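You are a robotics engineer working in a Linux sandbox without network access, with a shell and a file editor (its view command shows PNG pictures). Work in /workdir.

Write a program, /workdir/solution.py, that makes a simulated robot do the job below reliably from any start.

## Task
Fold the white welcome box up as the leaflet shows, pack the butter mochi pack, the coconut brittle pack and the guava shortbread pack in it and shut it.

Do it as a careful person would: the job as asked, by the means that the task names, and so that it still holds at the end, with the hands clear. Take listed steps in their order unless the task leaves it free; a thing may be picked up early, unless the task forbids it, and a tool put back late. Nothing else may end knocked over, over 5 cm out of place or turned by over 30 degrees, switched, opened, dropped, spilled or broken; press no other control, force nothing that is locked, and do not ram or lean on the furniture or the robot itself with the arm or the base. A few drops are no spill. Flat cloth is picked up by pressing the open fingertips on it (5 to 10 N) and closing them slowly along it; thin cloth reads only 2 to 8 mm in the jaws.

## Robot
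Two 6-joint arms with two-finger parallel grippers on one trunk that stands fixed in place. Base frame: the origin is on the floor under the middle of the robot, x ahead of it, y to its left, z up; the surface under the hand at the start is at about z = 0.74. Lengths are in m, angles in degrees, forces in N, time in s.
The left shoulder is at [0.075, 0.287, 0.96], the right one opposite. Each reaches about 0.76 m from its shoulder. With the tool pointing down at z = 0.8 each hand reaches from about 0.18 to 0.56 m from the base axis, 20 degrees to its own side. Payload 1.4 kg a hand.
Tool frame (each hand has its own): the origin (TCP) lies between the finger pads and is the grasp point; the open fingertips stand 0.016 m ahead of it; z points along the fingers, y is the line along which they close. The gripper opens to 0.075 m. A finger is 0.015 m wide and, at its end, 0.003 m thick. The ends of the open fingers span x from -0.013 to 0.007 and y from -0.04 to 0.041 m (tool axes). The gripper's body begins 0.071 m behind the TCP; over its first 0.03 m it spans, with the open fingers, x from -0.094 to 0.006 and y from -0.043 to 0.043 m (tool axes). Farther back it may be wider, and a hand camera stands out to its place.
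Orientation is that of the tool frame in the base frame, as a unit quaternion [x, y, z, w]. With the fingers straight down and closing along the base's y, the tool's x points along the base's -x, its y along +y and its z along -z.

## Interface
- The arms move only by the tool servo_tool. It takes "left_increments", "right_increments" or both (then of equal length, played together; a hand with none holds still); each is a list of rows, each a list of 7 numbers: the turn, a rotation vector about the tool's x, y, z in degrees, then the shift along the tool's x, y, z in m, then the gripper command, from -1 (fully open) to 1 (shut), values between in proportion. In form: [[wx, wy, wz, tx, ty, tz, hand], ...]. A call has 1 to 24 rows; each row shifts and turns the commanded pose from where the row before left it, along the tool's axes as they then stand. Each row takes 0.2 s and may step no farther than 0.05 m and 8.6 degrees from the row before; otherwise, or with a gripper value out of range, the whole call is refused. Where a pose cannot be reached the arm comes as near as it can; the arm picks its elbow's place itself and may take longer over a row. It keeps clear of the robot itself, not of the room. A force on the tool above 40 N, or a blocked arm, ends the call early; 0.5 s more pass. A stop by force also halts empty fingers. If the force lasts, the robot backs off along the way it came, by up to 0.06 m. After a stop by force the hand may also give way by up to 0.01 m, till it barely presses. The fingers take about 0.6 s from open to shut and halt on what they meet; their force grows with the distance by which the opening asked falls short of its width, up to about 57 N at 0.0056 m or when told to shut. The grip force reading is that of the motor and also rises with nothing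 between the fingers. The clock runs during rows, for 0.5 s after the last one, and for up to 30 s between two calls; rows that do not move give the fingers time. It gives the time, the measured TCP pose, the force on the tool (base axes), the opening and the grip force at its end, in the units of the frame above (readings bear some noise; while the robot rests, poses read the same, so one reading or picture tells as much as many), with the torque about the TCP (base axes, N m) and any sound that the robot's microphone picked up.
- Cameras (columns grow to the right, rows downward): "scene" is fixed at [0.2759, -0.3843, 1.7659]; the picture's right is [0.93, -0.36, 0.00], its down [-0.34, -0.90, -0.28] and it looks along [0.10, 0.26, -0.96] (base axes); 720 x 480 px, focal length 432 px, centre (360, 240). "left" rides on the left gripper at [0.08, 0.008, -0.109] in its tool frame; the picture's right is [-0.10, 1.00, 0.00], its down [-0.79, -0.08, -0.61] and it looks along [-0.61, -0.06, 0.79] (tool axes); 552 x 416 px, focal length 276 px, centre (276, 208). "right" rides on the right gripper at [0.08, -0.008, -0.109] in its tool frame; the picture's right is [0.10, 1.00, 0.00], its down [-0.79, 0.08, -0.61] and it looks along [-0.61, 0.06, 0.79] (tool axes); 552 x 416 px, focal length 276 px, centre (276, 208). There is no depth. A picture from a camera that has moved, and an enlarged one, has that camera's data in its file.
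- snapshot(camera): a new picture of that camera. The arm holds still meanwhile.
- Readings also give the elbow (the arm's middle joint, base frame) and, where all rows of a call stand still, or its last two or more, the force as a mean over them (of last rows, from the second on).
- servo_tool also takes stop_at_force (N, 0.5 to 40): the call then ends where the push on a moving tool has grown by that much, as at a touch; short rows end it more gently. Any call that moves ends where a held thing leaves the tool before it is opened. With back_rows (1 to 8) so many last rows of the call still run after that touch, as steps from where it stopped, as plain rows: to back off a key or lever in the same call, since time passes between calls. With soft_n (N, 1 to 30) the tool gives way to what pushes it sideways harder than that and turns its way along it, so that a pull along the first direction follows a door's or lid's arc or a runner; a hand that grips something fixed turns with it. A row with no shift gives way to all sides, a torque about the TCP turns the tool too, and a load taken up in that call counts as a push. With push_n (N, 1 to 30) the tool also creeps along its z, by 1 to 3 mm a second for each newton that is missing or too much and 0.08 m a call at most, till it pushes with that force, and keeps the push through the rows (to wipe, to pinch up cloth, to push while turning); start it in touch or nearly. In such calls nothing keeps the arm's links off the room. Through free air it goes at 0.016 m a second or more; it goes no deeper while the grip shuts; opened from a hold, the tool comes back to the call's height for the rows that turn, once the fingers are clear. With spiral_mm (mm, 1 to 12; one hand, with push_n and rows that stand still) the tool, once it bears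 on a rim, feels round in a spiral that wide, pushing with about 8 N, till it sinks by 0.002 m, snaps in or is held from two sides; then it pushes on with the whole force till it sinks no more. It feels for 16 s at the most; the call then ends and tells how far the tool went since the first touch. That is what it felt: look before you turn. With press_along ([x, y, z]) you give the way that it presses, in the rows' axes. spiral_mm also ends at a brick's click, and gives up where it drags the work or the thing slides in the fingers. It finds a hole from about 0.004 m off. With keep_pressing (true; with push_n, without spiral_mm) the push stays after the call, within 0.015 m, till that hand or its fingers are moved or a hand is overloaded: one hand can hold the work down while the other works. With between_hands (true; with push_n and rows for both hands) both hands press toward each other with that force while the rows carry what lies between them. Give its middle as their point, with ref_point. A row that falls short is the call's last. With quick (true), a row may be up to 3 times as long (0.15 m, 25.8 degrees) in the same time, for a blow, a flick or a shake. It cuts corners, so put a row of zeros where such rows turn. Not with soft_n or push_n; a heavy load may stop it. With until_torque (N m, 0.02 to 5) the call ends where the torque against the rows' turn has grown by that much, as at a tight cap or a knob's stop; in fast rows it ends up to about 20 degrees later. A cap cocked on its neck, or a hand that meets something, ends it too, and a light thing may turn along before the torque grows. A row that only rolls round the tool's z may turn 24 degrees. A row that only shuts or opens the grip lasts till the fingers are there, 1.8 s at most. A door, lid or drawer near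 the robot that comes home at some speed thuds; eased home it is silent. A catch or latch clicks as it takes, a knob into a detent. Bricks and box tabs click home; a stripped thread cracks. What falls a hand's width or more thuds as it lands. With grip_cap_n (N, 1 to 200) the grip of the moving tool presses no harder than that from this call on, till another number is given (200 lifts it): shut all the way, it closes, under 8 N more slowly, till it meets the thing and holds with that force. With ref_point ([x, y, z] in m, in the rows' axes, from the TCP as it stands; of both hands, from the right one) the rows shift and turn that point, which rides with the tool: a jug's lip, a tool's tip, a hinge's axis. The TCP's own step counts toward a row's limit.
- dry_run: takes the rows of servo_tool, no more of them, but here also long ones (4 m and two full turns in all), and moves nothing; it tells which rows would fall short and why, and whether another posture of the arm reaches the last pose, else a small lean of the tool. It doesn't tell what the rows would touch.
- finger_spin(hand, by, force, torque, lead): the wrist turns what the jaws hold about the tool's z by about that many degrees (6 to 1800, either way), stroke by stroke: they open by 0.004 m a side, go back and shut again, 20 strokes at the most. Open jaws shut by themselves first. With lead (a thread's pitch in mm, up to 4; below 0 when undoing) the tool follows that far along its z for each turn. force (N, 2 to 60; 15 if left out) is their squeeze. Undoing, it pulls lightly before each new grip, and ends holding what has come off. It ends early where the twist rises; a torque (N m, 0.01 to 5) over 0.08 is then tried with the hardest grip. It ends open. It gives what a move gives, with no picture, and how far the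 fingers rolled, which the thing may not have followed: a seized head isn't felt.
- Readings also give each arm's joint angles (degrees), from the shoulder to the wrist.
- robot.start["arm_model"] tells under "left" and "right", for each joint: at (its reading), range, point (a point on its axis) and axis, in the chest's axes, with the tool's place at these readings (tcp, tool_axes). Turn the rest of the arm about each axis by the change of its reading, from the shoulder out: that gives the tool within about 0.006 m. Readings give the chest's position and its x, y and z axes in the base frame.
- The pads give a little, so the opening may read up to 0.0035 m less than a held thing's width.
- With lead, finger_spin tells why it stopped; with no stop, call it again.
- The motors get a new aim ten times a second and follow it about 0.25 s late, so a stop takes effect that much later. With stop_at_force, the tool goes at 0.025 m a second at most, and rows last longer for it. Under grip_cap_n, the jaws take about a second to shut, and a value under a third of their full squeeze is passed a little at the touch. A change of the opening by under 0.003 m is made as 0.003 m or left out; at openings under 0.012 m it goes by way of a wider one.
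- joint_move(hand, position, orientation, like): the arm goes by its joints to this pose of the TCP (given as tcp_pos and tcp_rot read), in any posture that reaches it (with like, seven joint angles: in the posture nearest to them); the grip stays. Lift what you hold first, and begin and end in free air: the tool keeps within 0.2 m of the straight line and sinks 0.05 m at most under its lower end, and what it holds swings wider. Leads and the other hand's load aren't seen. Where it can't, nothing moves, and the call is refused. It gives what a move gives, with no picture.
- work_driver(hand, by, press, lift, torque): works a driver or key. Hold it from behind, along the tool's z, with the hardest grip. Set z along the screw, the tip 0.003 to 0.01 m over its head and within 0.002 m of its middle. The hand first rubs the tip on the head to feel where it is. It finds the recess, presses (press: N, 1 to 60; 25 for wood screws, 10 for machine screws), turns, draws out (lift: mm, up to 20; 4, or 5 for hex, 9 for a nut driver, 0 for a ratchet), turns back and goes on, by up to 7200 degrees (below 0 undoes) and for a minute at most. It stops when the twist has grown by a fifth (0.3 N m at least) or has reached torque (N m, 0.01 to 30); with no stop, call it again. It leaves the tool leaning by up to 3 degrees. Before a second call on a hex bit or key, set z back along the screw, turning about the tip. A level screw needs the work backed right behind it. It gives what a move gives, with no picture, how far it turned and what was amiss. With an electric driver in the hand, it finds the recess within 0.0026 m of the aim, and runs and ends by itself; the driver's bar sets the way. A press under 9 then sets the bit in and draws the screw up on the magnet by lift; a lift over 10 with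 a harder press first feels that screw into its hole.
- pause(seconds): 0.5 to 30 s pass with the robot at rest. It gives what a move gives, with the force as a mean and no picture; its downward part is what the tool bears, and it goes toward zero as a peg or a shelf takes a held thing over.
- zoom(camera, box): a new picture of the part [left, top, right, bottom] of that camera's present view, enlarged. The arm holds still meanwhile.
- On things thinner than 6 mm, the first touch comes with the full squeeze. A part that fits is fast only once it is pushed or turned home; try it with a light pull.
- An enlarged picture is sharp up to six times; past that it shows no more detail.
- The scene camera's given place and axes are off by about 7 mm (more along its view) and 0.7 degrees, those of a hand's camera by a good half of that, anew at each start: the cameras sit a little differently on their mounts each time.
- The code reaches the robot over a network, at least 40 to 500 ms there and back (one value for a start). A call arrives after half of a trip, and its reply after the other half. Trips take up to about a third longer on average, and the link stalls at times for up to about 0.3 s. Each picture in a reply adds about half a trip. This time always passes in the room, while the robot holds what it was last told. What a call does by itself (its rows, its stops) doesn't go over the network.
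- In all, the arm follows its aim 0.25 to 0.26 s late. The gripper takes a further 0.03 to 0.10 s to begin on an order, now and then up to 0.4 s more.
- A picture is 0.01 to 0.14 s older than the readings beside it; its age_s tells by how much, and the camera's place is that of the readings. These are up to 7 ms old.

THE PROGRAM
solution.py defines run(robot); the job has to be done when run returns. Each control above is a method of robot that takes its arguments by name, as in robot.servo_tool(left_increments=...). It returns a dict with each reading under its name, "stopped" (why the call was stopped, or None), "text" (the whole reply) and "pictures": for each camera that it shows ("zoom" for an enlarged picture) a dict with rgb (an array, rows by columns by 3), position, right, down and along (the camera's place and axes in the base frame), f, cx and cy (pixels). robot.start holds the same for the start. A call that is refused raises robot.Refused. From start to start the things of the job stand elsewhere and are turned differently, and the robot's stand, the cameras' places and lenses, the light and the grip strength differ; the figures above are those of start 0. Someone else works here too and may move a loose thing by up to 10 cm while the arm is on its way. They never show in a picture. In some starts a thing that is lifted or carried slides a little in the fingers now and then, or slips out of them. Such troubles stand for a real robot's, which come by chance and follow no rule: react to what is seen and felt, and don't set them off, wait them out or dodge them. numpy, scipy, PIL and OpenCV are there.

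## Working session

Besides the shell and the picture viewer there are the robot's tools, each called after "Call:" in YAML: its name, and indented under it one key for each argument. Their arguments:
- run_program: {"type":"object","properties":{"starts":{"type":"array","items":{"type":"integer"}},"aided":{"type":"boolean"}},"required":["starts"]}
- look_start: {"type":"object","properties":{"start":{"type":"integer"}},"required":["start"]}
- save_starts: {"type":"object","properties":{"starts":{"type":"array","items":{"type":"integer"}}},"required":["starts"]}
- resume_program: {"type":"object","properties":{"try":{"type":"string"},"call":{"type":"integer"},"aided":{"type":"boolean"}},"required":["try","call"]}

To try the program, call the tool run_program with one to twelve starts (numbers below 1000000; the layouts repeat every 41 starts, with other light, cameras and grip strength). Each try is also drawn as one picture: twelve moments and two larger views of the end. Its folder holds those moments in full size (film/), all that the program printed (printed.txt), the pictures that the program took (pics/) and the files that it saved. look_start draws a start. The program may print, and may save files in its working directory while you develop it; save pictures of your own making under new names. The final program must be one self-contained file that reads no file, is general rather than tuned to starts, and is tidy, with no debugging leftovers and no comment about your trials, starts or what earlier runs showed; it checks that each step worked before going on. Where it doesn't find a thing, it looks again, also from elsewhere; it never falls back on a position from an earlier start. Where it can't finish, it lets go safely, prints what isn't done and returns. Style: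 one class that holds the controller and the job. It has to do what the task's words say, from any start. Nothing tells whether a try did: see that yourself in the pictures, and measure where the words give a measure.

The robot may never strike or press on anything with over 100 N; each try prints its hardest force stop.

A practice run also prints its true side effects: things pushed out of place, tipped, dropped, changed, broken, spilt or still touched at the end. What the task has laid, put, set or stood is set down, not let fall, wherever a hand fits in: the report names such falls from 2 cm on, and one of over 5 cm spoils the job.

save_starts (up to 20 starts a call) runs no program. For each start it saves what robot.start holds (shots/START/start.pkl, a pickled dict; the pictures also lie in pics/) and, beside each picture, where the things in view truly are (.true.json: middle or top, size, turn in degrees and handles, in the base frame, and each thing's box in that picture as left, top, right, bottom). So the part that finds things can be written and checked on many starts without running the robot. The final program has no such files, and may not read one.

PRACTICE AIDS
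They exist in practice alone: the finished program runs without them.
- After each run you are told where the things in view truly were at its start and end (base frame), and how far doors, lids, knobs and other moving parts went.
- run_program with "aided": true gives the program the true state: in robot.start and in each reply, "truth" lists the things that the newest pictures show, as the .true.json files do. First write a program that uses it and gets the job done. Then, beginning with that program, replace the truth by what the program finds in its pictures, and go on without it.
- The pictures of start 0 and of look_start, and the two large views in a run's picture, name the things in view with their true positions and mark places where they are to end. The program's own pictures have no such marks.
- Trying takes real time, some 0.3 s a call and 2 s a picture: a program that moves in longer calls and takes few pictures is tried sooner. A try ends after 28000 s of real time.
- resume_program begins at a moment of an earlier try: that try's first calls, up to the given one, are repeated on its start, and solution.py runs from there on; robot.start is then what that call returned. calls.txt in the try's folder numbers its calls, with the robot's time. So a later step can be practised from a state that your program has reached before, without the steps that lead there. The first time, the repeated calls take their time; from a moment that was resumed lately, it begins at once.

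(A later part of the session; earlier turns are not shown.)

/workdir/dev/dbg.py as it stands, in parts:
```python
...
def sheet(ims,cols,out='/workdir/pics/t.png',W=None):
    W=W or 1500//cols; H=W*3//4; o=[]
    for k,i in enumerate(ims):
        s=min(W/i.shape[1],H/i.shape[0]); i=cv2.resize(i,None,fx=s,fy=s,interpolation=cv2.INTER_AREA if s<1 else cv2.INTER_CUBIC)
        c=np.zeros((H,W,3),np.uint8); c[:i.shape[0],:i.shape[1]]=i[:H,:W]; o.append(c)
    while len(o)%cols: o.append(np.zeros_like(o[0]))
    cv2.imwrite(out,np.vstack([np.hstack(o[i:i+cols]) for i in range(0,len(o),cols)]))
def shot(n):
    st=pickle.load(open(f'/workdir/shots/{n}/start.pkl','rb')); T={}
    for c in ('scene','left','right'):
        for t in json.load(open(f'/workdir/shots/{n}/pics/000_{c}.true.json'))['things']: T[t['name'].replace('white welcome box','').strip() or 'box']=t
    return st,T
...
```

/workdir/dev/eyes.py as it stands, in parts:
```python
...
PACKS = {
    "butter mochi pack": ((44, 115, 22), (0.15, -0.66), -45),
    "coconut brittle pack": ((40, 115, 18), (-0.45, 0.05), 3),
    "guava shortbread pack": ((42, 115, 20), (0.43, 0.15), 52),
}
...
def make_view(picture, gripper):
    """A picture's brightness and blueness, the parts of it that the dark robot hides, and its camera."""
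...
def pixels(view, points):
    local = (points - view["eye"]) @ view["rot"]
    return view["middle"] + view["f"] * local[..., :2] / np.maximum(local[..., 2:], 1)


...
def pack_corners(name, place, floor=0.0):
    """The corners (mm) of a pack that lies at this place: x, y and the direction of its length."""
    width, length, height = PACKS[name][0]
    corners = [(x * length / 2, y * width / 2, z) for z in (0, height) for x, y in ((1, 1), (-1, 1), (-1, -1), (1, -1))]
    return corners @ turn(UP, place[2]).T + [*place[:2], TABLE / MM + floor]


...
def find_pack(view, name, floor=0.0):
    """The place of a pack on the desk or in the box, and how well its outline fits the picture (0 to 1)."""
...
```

```bash
cd /workdir/dev; python - <<'E'
from dbg import *
ims=[]
for n in (0,2,3,10,8,16):
    st,T=shot(n); v=make_view(st['pictures']['left'],True); name='coconut brittle pack'; p,sh=find_pack(v,name)
    c=pixels(v,pack_corners(name,p)); x,y=np.clip(c.mean(0).astype(int)-[60,45],0,None)
    ch=np.log(v['rgb'][...,::2]/v['rgb'][...,1:2]); ch-=np.median(ch[v['light']>np.percentile(v['light'],70)],0); t=np.array(PACKS[name][1])
    im=np.clip(v['rgb']-6,0,255)[...,::-1].astype('u1')[y:y+90,x:x+120]; im=cv2.resize(im,None,fx=3,fy=3,interpolation=cv2.INTER_CUBIC)
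    cv2.polylines(im,[cv2.convexHull((((c-[x,y])*3+1)*8).astype(np.int32))],True,(0,0,255),1,cv2.LINE_AA,3); ims.append(im)
    a=np.clip(ch@t/(t@t)*200,0,255).astype('u1')[y:y+90,x:x+120]; ims.append(cv2.cvtColor(a,cv2.COLOR_GRAY2BGR))
sheet(ims,4,W=300)
E
```

```text
(no output)
```

View /workdir/pics/t.png

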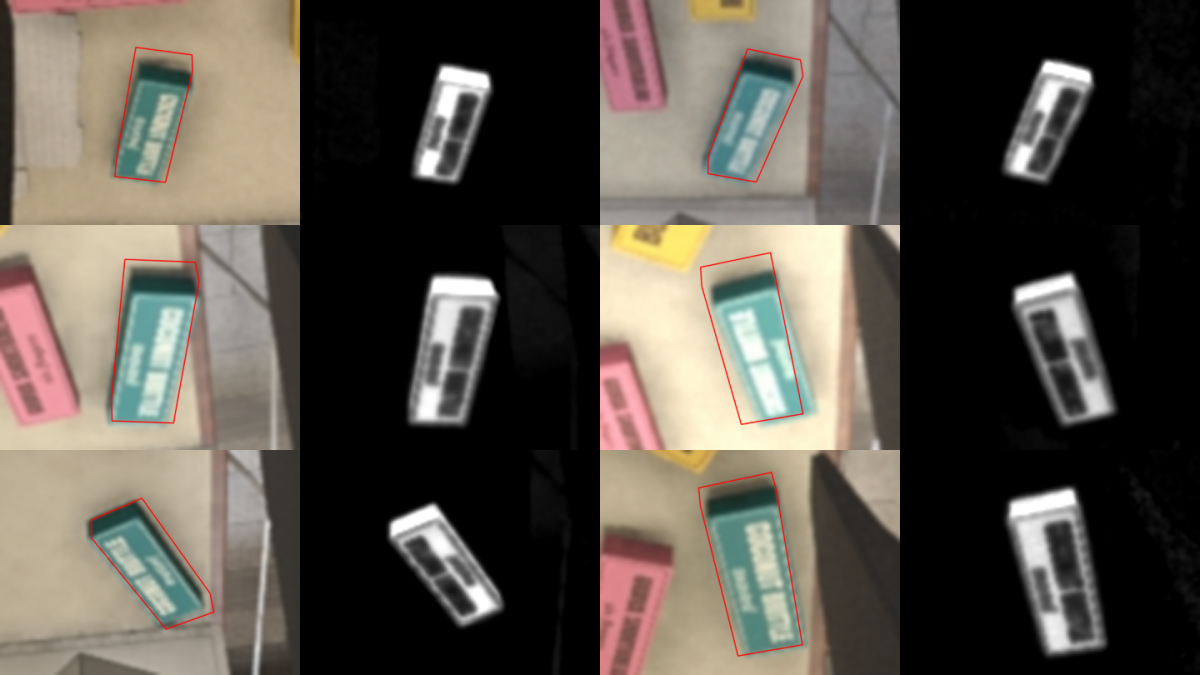

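```bash
cd /workdir; ls; ls dev; wc -l dev/*.py; cat solution.py; cat dev/eyes.py
```

```text
ckpt
dev
pics
runs
shots
solution.py
start0
__pycache__
arms.py
arms_v1.py
box.py
dbg.py
errs.pkl
exp_flat.py
exp_views.py
eyes.py
fake.py
fit.py
geo.py
job.py
job_v1.py
job_v2.py
kin.py
lib.py
mont.py
mosaic.npy
off.py
outline.py
reach.py
rect.py
runner.py
sights.pkl
t_cal.py
t_cal2.py
t_cal3.py
t_cal4.py
t_col.py
t_conv.py
t_design.py
t_dry.py
t_first.py
t_fit.py
t_kin.py
t_look.py
t_outline.py
t_pack.py
t_search.py
t_shelf.py
t_tips.py
top.py
vis.py
   430 dev/arms.py
   383 dev/arms_v1.py
   348 dev/box.py
    26 dev/dbg.py
    53 dev/exp_flat.py
    25 dev/exp_views.py
   378 dev/eyes.py
    40 dev/fake.py
   172 dev/fit.py
    21 dev/geo.py
   784 dev/job.py
   642 dev/job_v1.py
   784 dev/job_v2.py
    32 dev/kin.py
   171 dev/lib.py
    10 dev/mont.py
     6 dev/off.py
    20 dev/outline.py
    28 dev/reach.py
    14 dev/rect.py
    90 dev/runner.py
    23 dev/t_cal.py
    20 dev/t_cal2.py
    27 dev/t_cal3.py
    22 dev/t_cal4.py
    14 dev/t_col.py
    21 dev/t_conv.py
    47 dev/t_design.py
     6 dev/t_dry.py
    21 dev/t_first.py
    15 dev/t_fit.py
    24 dev/t_kin.py
     8 dev/t_look.py
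    31 dev/t_outline.py
    14 dev/t_pack.py
     9 dev/t_search.py
    10 dev/t_shelf.py
    24 dev/t_tips.py
    13 dev/top.py
    51 dev/vis.py
  4857 total
import sys; sys.path.insert(0,'/workdir/dev')
from box import *; from runner import *
class J(Dev,Box):
    def steps(s): return [s.find_blank,s.calibrate,s.fold_sides,s.fold_ears,s.reach_under,s.roll_front,s.seat,s.fold_flap,s.fold_wings,s.raise_lid]
def run(robot):
    j=drive(J,robot)
"""Fold the welcome box, pack the three packs in it and shut it."""
import cv2
import numpy as np
from scipy.optimize import least_squares
from scipy.spatial.transform import Rotation

HANDS = ("left", "right")
UP = np.array([0.0, 0.0, 1.0])
MM = 0.001
TABLE = 0.74
CARD = 3.0                       # thickness of the card, mm
TIP = 0.016                      # the fingertips stand this far ahead of the TCP
JOINTS = [0, 1, 3, 4, 5, 6]      # the readings that belong to real joints
STIFFNESS = np.array([350.0, 400.0, 300.0, 20.0, 22.0, 20.0])   # N m per radian

# Creases of the blank in its own frame (mm; y from the front wall to the lid):
# parent panel, a point on the crease, direction to the free edge, depth of the panel.
CREASES = {
    "right side": ("base", (86.5, 0), (1, 0), 47.5),
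    "left side": ("base", (-86.5, 0), (-1, 0), 47.5),
    "right front ear": ("right side", (110, -88.3), (0, -1), 60),
    "left front ear": ("left side", (-110, -88.3), (0, -1), 60),
    "right back ear": ("right side", (110, 88.3), (0, 1), 55),
    "left back ear": ("left side", (-110, 88.3), (0, 1), 55),
    "front wall": ("base", (0, -91.5), (0, -1), 48.2),
    "wall top": ("front wall", (0, -139.7), (0, -1), 6.7),
    "inner wall": ("wall top", (0, -146.4), (0, -1), 46),
    "back wall": ("base", (0, 91.5), (0, 1), 48.1),
    "lid": ("back wall", (0, 139.6), (0, 1), 172.7),
    "right lid wing": ("lid", (82.2, 225), (1, 0), 39.4),
    "left lid wing": ("lid", (-82.2, 225), (-1, 0), 39.4),
    "lid flap": ("lid", (0, 312.3), (0, 1), 39.4),
}
PANELS = ["base", *CREASES]

# Corners of the panels and of the slots on the blank's right half; the left half mirrors them.
CORNERS = {
    "base": [(86.5, -91.5), (86.5, 91.5)],
    "side": [(86.5, -88.3), (134, -88.3), (134, 88.3), (86.5, 88.3)],
    "front ear": [(89.5, -88.3), (89.5, -148.2), (122, -148.2), (131.8, -128.5), (131.8, -88.3)],
    "back ear": [(89.5, 88.3), (131.8, 88.3), (131.8, 123.5), (122, 143.2), (89.5, 143.2)],
    "front wall": [(86.5, -139.7), (86.5, -91.5)],
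    "wall top": [(83.7, -146.4), (83.7, -139.7)],
    "inner wall": [(30.5, -192.5), (30.5, -195.5), (64.5, -195.5), (64.5, -192.5), (80.7, -192.5), (83.7, -146.4)],
    "back wall": [(86.5, 91.5), (86.5, 139.6)],
    "lid": [(82.2, 139.6), (82.2, 312.3)],
    "lid wing": [(82.2, 145.5), (90.5, 148), (99.5, 155.2), (109.5, 167.7), (121.6, 190), (121.6, 290), (82.2, 305)],
    "lid flap": [(77, 312.3), (65.7, 351.8)],
    "slot": [(28.8, -87.7), (28.8, -82.7), (65.8, -82.7), (65.8, -87.7)],
}

# The packs: size (mm), tint (logarithm of red and of blue over green) and place along the box's y (mm).
PACKS = {
    "butter mochi pack": ((44, 115, 22), (0.15, -0.66), -45),
    "coconut brittle pack": ((40, 115, 18), (-0.45, 0.05), 3),
    "guava shortbread pack": ((42, 115, 20), (0.43, 0.15), 52),
}


# -------------------------------------------------------------------- geometry

def unit(v):
    return np.asarray(v, float) / np.linalg.norm(v)


def spin(vector):
    """The rotation for a rotation vector in degrees."""
    return cv2.Rodrigues(np.radians(np.asarray(vector, float)))[0]


def spin_of(rot):
    return np.degrees(Rotation.from_matrix(rot).as_rotvec())


def turn(axis, degrees):
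    return spin(unit(axis) * degrees)


def frame(z, x):
    """The orientation with this z axis and its x axis as near to x as can be."""
    z = unit(z)
    x = unit(x - z * (z @ x))
    return np.stack([x, np.cross(z, x), z], 1)


def sin(degrees):
    return np.sin(np.radians(degrees))


def cos(degrees):
    return np.cos(np.radians(degrees))


def wrap(degrees):
    return (degrees + 180) % 360 - 180


def outline(name):
    side, _, rest = name.partition(" ")
    if side in HANDS:
        corners = np.array(CORNERS[rest], float)
        return corners if side == "right" else corners[::-1] * [-1, 1]
    half = np.array(CORNERS[name], float)
    return np.vstack([half, half[::-1] * [-1, 1]])


def chain(name):
    """The creases between the base and this panel."""
    return [] if name == "base" else chain(CREASES[name][0]) + [name]


def layout(shape):
    """Rotation and shift (mm, base frame) of each panel for a shape: x, y, yaw and the angles of the creases."""
    poses = {"base": (turn(UP, shape[2]), np.r_[shape[:2], TABLE / MM])}
    for (name, (parent, point, outward, _)), angle in zip(CREASES.items(), shape[3:]):
        rot, shift = poses[parent]
        fold, hinge = turn((outward[1], -outward[0], 0), angle), np.array([*point, CARD / 2])
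        poses[name] = rot @ fold, shift + rot @ (hinge - fold @ hinge)
    return np.array([pose[0] for pose in poses.values()]), np.array([pose[1] for pose in poses.values()])


def rim_points(gap=5.0):
    """Points along the rims of the panels: their panel, place, way out of the card and crease (-1: a cut edge)."""
    rows = []
    for name, corners in [(name, outline(name)) for name in PANELS] + [("base", outline(h + " slot")) for h in HANDS]:
        hinges = [(k, *crease[1:3]) for k, (child, crease) in enumerate(CREASES.items()) if name in (child, crease[0])]
        for a, b in zip(corners, np.roll(corners, -1, 0)):
            count, out = int(np.linalg.norm(b - a) / gap), unit([b[1] - a[1], a[0] - b[0]])
            for i in range(count):
                point = a + (b - a) * (i + 0.5) / count
                on = [k for k, pin, way in hinges if abs((point - pin) @ way) < 0.5 and abs(out @ way) > 0.99]
                rows.append((PANELS.index(name), *point + 0.35 * out, *out, max(on + [-1])))
    rows = np.array(rows, float)
    return rows[:, 0].astype(int), rows[:, 1:3], rows[:, 3:5], rows[:, 5].astype(int)


def hull_lines(name):
    hull = cv2.convexHull(outline(name).astype(np.float32))[:, 0].astype(float)
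    out = np.array([unit((b[1] - a[1], a[0] - b[0])) for a, b in zip(hull, np.roll(hull, -1, 0))])
    return out, np.sum(out * hull, 1)


RIM_PANEL, RIM_PLACE, RIM_OUT, RIM_CREASE = rim_points()
HULLS = [hull_lines(name) for name in PANELS]
CARRIED = np.array([[crease in chain(name) for crease in CREASES] for name in PANELS])


# -------------------------------------------------------------------- pictures (lengths in mm)

def make_view(picture, gripper):
    """A picture's brightness and blueness, the parts of it that the dark robot hides, and its camera."""
    rgb = cv2.GaussianBlur(np.array(picture["rgb"], np.float32), (0, 0), 0.8) + 6
    light, blue = np.log(rgb.mean(2)), np.log(2 * rgb[..., 2] / (rgb[..., 0] + rgb[..., 1]))
    dark = (light < np.percentile(light, 85) - 0.9).astype(np.uint8)
    blind = cv2.dilate(cv2.morphologyEx(dark, cv2.MORPH_OPEN, np.ones((7, 7))), np.ones((3, 3)))
    if gripper:
        blind[300:] = 1
    axes = np.array([picture[key] for key in ("right", "down", "along")]).T
    return dict(rgb=rgb, light=light, blue=blue, blind=blind, f=float(picture["f"]),
                middle=np.array([picture["cx"], picture["cy"]]) - 0.5,
                eye=np.array(picture["position"]) / MM, rot=Rotation.from_matrix(axes).as_matrix())


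def displaced(view, error):
    """The view with its camera shifted and turned about its pivot."""
    rot = spin(error[3:])
    return {**view, "eye": view["pivot"] + error[:3] + rot @ (view["eye"] - view["pivot"]),
            "rot": rot @ view["rot"], "pivot": view["pivot"] + error[:3]}


def pixels(view, points):
    local = (points - view["eye"]) @ view["rot"]
    return view["middle"] + view["f"] * local[..., :2] / np.maximum(local[..., 2:], 1)


def sample(image, at, outside=None):
    at = at.astype(np.float32)
    if outside is None:
        return cv2.remap(image, at[..., 0], at[..., 1], cv2.INTER_LINEAR, borderMode=cv2.BORDER_REPLICATE)
    return cv2.remap(image, at[..., 0], at[..., 1], cv2.INTER_NEAREST, borderValue=outside)


def crossings(rots, shifts, eye, points):
    """For each panel and point: how far beyond the point the line of sight meets the panel (nan: nowhere)."""
    beyond = np.full((len(rots), len(points)), np.nan)
    length = np.linalg.norm(points - eye, axis=1)
    for k, (rot, shift, (out, limit)) in enumerate(zip(rots, shifts, HULLS)):
        start, ray = (eye - shift) @ rot, (points - eye) @ rot
        share = (CARD * (start[2] > CARD / 2) - start[2]) / (ray[:, 2] + 1e-9)
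        inside = np.all((start[:2] + share[:, None] * ray[:, :2]) @ out.T < limit, 1) & (share > 0)
        beyond[k, inside] = ((share - 1) * length)[inside]
    return beyond


def rims(view, shape, panels=None, anywhere=False):
    """The rim points of these panels that no other panel hides, with their places and normals in the picture."""
    rots, shifts = layout(shape)
    inner = np.einsum("ki,ki->k", view["eye"] - shifts, rots[:, :, 2]) > CARD / 2
    wanted = (RIM_CREASE < 0) | (shape[3:][RIM_CREASE] > 35) & ~inner[RIM_PANEL]
    index = np.flatnonzero(wanted & (True if panels is None else panels[RIM_PANEL]))
    own = RIM_PANEL[index]
    points = np.einsum("nij,nj->ni", rots[own], np.c_[RIM_PLACE[index], CARD * inner[own]]) + shifts[own]
    out = np.einsum("nij,nj->ni", rots[own][:, :, :2], RIM_OUT[index])
    at = pixels(view, points)
    tangent = pixels(view, points + np.cross(rots[own][:, :, 2], out)) - at
    scale = np.linalg.norm(tangent, axis=1) + 1e-9
    normal = tangent[:, ::-1] * [1, -1] / scale[:, None]
    facing = np.sum(normal * (pixels(view, points + out) - at), 1)
    rim = dict(panel=own, points=points, at=at, normal=normal * np.sign(facing)[:, None], weight=np.minimum(scale, 1))
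    keep = ((points - view["eye"]) @ view["rot"][:, 2] > 30) & (np.abs(facing) > 0.05 * scale)
    if not anywhere:
        keep &= np.all((at > 4) & (at < np.array(view["blind"].shape[::-1]) - 5), 1)
        keep[keep] = view["blind"][tuple((at - 4 * rim["normal"])[keep].round().astype(int).T[::-1])] == 0
    rim = {key: value[keep] for key, value in rim.items()}
    others = np.arange(len(PANELS))[:, None] != rim["panel"]
    beside = rim["points"] + 2 * rim["normal"] @ view["rot"][:, :2].T
    rim["backed"] = np.any(others & (crossings(rots, shifts, view["eye"], beside) > -4), 0)
    keep = ~np.any(others & (crossings(rots, shifts, view["eye"], rim["points"]) < -1), 0)
    return {key: value[keep] for key, value in rim.items()}


def rim_likeness(light, blue, backed):
    """How plainly these steps in brightness and blueness show the white card's rim; 1 is just plain."""
    return np.maximum(blue, 0) / 0.03 + np.where(backed, np.abs(light), np.maximum(light, -0.3 * light)) / 0.1


def squash(likeness):
    return likeness ** 2 / (1 + likeness ** 2)


def matches(view, rim, reach):
    """For each rim point: how many pixels outward the picture shows a rim, and how well that fits (0 to 1)."""
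    offsets, normal = np.arange(-reach, reach + 0.1, 0.5), rim["normal"][:, None]
    if not len(normal):
        return np.zeros(0), np.zeros(0)
    grid = rim["at"][:, None] + normal * offsets[:, None]
    steps = [sum(sign * sample(view[channel], grid + side * normal[..., ::-1] * [1, -1] - 1.2 * sign * normal)
                 for side in (-2, 0, 2) for sign in (1, -1)) / 3 for channel in ("light", "blue")]
    likeness = rim_likeness(*steps, rim["backed"][:, None])
    peak = (likeness >= np.roll(likeness, 1, 1)) & (likeness > np.roll(likeness, -1, 1)) & (abs(offsets) < reach)
    peak &= sample(view["blind"], grid - 4 * normal, 1) == 0
    merit = squash(likeness) * peak * np.exp(-0.5 * (offsets / (0.6 * reach)) ** 2)
    return offsets[merit.argmax(1)], merit.max(1)


def agreement(view, shape, panels=None):
    """How many rim points of these panels the picture bears out, and how many are in view."""
    rim = rims(view, shape, panels)
    return matches(view, rim, 4)[1] @ rim["weight"], rim["weight"].sum()


def slopes(view, shape, rim):
    """Pixels across each rim point per unit of the shape, and per unit of the camera's error."""
    rots, shifts = layout(shape)
    points = rim["points"]
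    local = (points - view["eye"]) @ view["rot"]
    pull = np.c_[rim["normal"], -np.sum(rim["normal"] * local[:, :2], 1) / local[:, 2]]
    pull = view["f"] * pull / local[:, 2:] @ view["rot"].T
    axes = np.einsum("kij,kj->ki", rots[1:], [(c[2][1], -c[2][0], 0) for c in CREASES.values()])
    pins = np.einsum("kij,kj->ki", rots[1:], [(*c[1], CARD / 2) for c in CREASES.values()]) + shifts[1:]
    folds = np.einsum("nki,ni->nk", np.cross(axes, points[:, None] - pins), pull) * CARRIED[rim["panel"]]
    yaw = np.sum(np.cross(UP, points - shifts[0]) * pull, 1)
    return np.c_[pull[:, :2], np.radians(np.c_[yaw, folds]), -pull, np.radians(np.cross(pull, points - view["pivot"]))]


def refine(view, shape, spread, reaches=(8, 6, 4, 3, 3), panels=None):
    """Moves the box and the camera, each within its spread, till the rims lie on those in the picture.

    Gives the shape, the view with its camera put right, and the information matrix of both."""
    prior, stiffness = np.r_[shape, np.zeros(6)], np.r_[spread, view["spread"]] ** -2.0
    x = prior.copy()
    for reach in reaches:
        seen = displaced(view, x[-6:])
        rim = rims(seen, x[:-6], panels)
        rows, (gaps, merit) = slopes(seen, x[:-6], rim), matches(seen, rim, reach)
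        step, width = np.zeros(len(x)), reach / 2
        for _ in range(6):
            trust = 0.3 * merit ** 2 * rim["weight"] / (1 + ((gaps - rows @ step) / width) ** 2) ** 2
            information = np.diag(stiffness) + rows.T @ (rows * trust[:, None])
            step = np.linalg.solve(information, stiffness * (prior - x) + rows.T @ (trust * gaps))
            width = max(1.2, 0.7 * width)
        x += step
    return x[:-6], displaced(view, x[-6:]), information


def rim_maps(view, slack):
    """For 16 directions: how much each pixel, give or take the slack, looks like a rim that faces that way."""
    light, blue = (np.stack(np.gradient(view[channel])[::-1], -1) * -2.4 for channel in ("light", "blue"))
    maps, blind = [], cv2.dilate(view["blind"], np.ones((7, 7)))
    for angle in np.arange(16) * 22.5:
        normal, tangent = np.float32([cos(angle), sin(angle)]), np.float32([-sin(angle), cos(angle)])
        likeness = (rim_likeness(light @ normal, blue @ normal, False)
                    - 1.5 * rim_likeness(light @ tangent, np.abs(blue @ tangent), True))
        score = squash(np.maximum(cv2.blur(likeness, (3, 3)), 0)) * (blind == 0)
        score = cv2.blur(cv2.dilate(score, np.ones((2 * slack + 1,) * 2)), (slack | 1,) * 2)
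        score -= np.where(blind, score, cv2.blur(score, (41, 41)))
        maps.append(np.pad(score[1:-1, 1:-1], 1))
    return np.array(maps)


def search(view, shape, reach, swing, gap, panels=None, count=3):
    """The best few shapes among those with the box shifted and turned this far, tried on a grid."""
    xs, ys = (np.arange(-r, r + 0.1, gap) for r in np.broadcast_to(reach, 2))
    grid = np.stack(np.meshgrid(xs, ys, [0.0], indexing="ij"), -1).reshape(-1, 3)
    yaws = shape[2] + np.linspace(-swing, swing, 2 * int(np.ceil(swing / (0.4 * gap))) + 1)
    scores = np.zeros((len(yaws), len(grid)))
    maps = rim_maps(view, int(np.ceil(0.5 * gap * view["f"] / np.linalg.norm(view["eye"] - [*shape[:2], TABLE / MM]))))
    for score, yaw in zip(scores, yaws):
        rim = {key: value[::3] for key, value in rims(view, np.r_[shape[:2], yaw, shape[3:]], panels, True).items()}
        way = np.round(np.degrees(np.arctan2(*rim["normal"].T[::-1])) / 22.5).astype(int) % 16
        at = np.clip(pixels(view, rim["points"] + grid[:, None]), 0, np.array(maps.shape[:0:-1]) - 1).round().astype(int)
        score += maps[way, at[..., 1], at[..., 0]] @ rim["weight"]
    shapes = []
    for _ in range(count):
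        i, k = np.unravel_index(scores.argmax(), scores.shape)
        shapes.append(np.r_[shape[:2] + grid[k, :2], yaws[i], shape[3:]])
        scores[max(i - 2, 0):i + 3, np.linalg.norm(grid - grid[k], axis=1) < 2.5 * gap] = -np.inf
    return shapes


def fingertip(light, near):
    """The pixel of the tip of the dark finger that points up the picture near this place."""
    x, y = np.round(near).astype(int)
    patch = cv2.resize(np.exp(light[y - 24:y + 26, x - 24:x + 25]), None, fx=4, fy=4, interpolation=cv2.INTER_CUBIC)
    level = (np.percentile(patch[-16:], 10) + np.median(patch[:80])) / 2
    label = cv2.connectedComponents((patch < level).astype(np.uint8))[1]
    rows, columns = np.nonzero(label == np.bincount(label[-1], label[-1] > 0).argmax())
    return np.array([x - 24 + (columns[rows < rows.min() + 14].mean() - 1.5) / 4, y - 24 + (rows.min() - 2) / 4])


def pack_corners(name, place, floor=0.0):
    """The corners (mm) of a pack that lies at this place: x, y and the direction of its length."""
    width, length, height = PACKS[name][0]
    corners = [(x * length / 2, y * width / 2, z) for z in (0, height) for x, y in ((1, 1), (-1, 1), (-1, -1), (1, -1))]
    return corners @ turn(UP, place[2]).T + [*place[:2], TABLE / MM + floor]


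def outside(corners, points):
    """How far the points lie outside the convex hull of these corners, in the plane."""
    hull = corners[cv2.convexHull(corners.astype(np.float32), returnPoints=False)[:, 0]]
    out = (np.roll(hull, -1, 0) - hull)[:, ::-1] * [1, -1]
    out /= np.linalg.norm(out, axis=1)[:, None] + 1e-9
    return np.max(points @ out.T - np.sum(out * hull, 1), 1)


def find_pack(view, name, floor=0.0):
    """The place of a pack on the desk or in the box, and how well its outline fits the picture (0 to 1)."""
    (width, length, height), tint, _ = PACKS[name]
    chroma = np.log(view["rgb"][..., ::2] / view["rgb"][..., 1:2])
    chroma -= np.median(chroma[view["light"] > np.percentile(view["light"], 70)], 0)
    along, across = np.moveaxis(chroma @ np.array([tint, (-tint[1], tint[0])]).T / np.dot(tint, tint), -1, 0)
    mask = ((along > 0.55) & (along < 2) & (np.abs(across) < 0.1 + 0.3 * along)).astype(np.uint8)
    mask = cv2.morphologyEx(cv2.medianBlur(mask, 3), cv2.MORPH_CLOSE, np.ones((5, 5)))
    hidden = cv2.dilate(np.pad((view["blind"] & (1 - mask))[1:-1, 1:-1], 1, constant_values=1), np.ones((7, 7)))
    best = None, 0.0
    for contour in cv2.findContours(mask, cv2.RETR_EXTERNAL, cv2.CHAIN_APPROX_NONE)[0]:
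        edge = contour[:, 0].astype(float)
        rays = np.c_[(edge - view["middle"]) / view["f"], np.ones(len(edge))] @ view["rot"].T
        if len(edge) < 40 or rays[:, 2].max() > -0.2:
            continue
        ground = view["eye"] + rays * (TABLE / MM + floor + 0.7 * height - view["eye"][2]) / rays[:, 2:]
        middle, sides, yaw = cv2.minAreaRect(ground[:, :2].astype(np.float32))
        if not (180 < middle[0] < 740 and -330 < middle[1] < 420 and 25 < min(sides) and 50 < max(sides) < 190):
            continue
        edge = edge[hidden[contour[:, 0, 1], contour[:, 0, 0]] == 0]

        def gaps(place):
            return np.r_[outside(pixels(view, pack_corners(name, place, floor)), edge) + 0.4, (place[:2] - middle) / 30]

        place = least_squares(gaps, [*middle, yaw + 90 * (sides[1] > sides[0])], loss="cauchy", f_scale=1.5).x
        seen, fitted = np.zeros((2, *mask.shape), np.uint8)
        cv2.fillConvexPoly(seen, cv2.convexHull(contour), 1)
        cv2.fillConvexPoly(fitted, cv2.convexHull(pixels(view, pack_corners(name, place, floor)).round().astype(np.int32)), 1)
        whole = cv2.contourArea(cv2.convexHull(pixels(view, pack_corners(name, place, floor)).astype(np.float32)))
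        share = np.sum(seen & fitted) / (max(whole, fitted.sum()) + np.sum(seen > fitted))
        if share > best[1]:
            best = place, share
    return best
```

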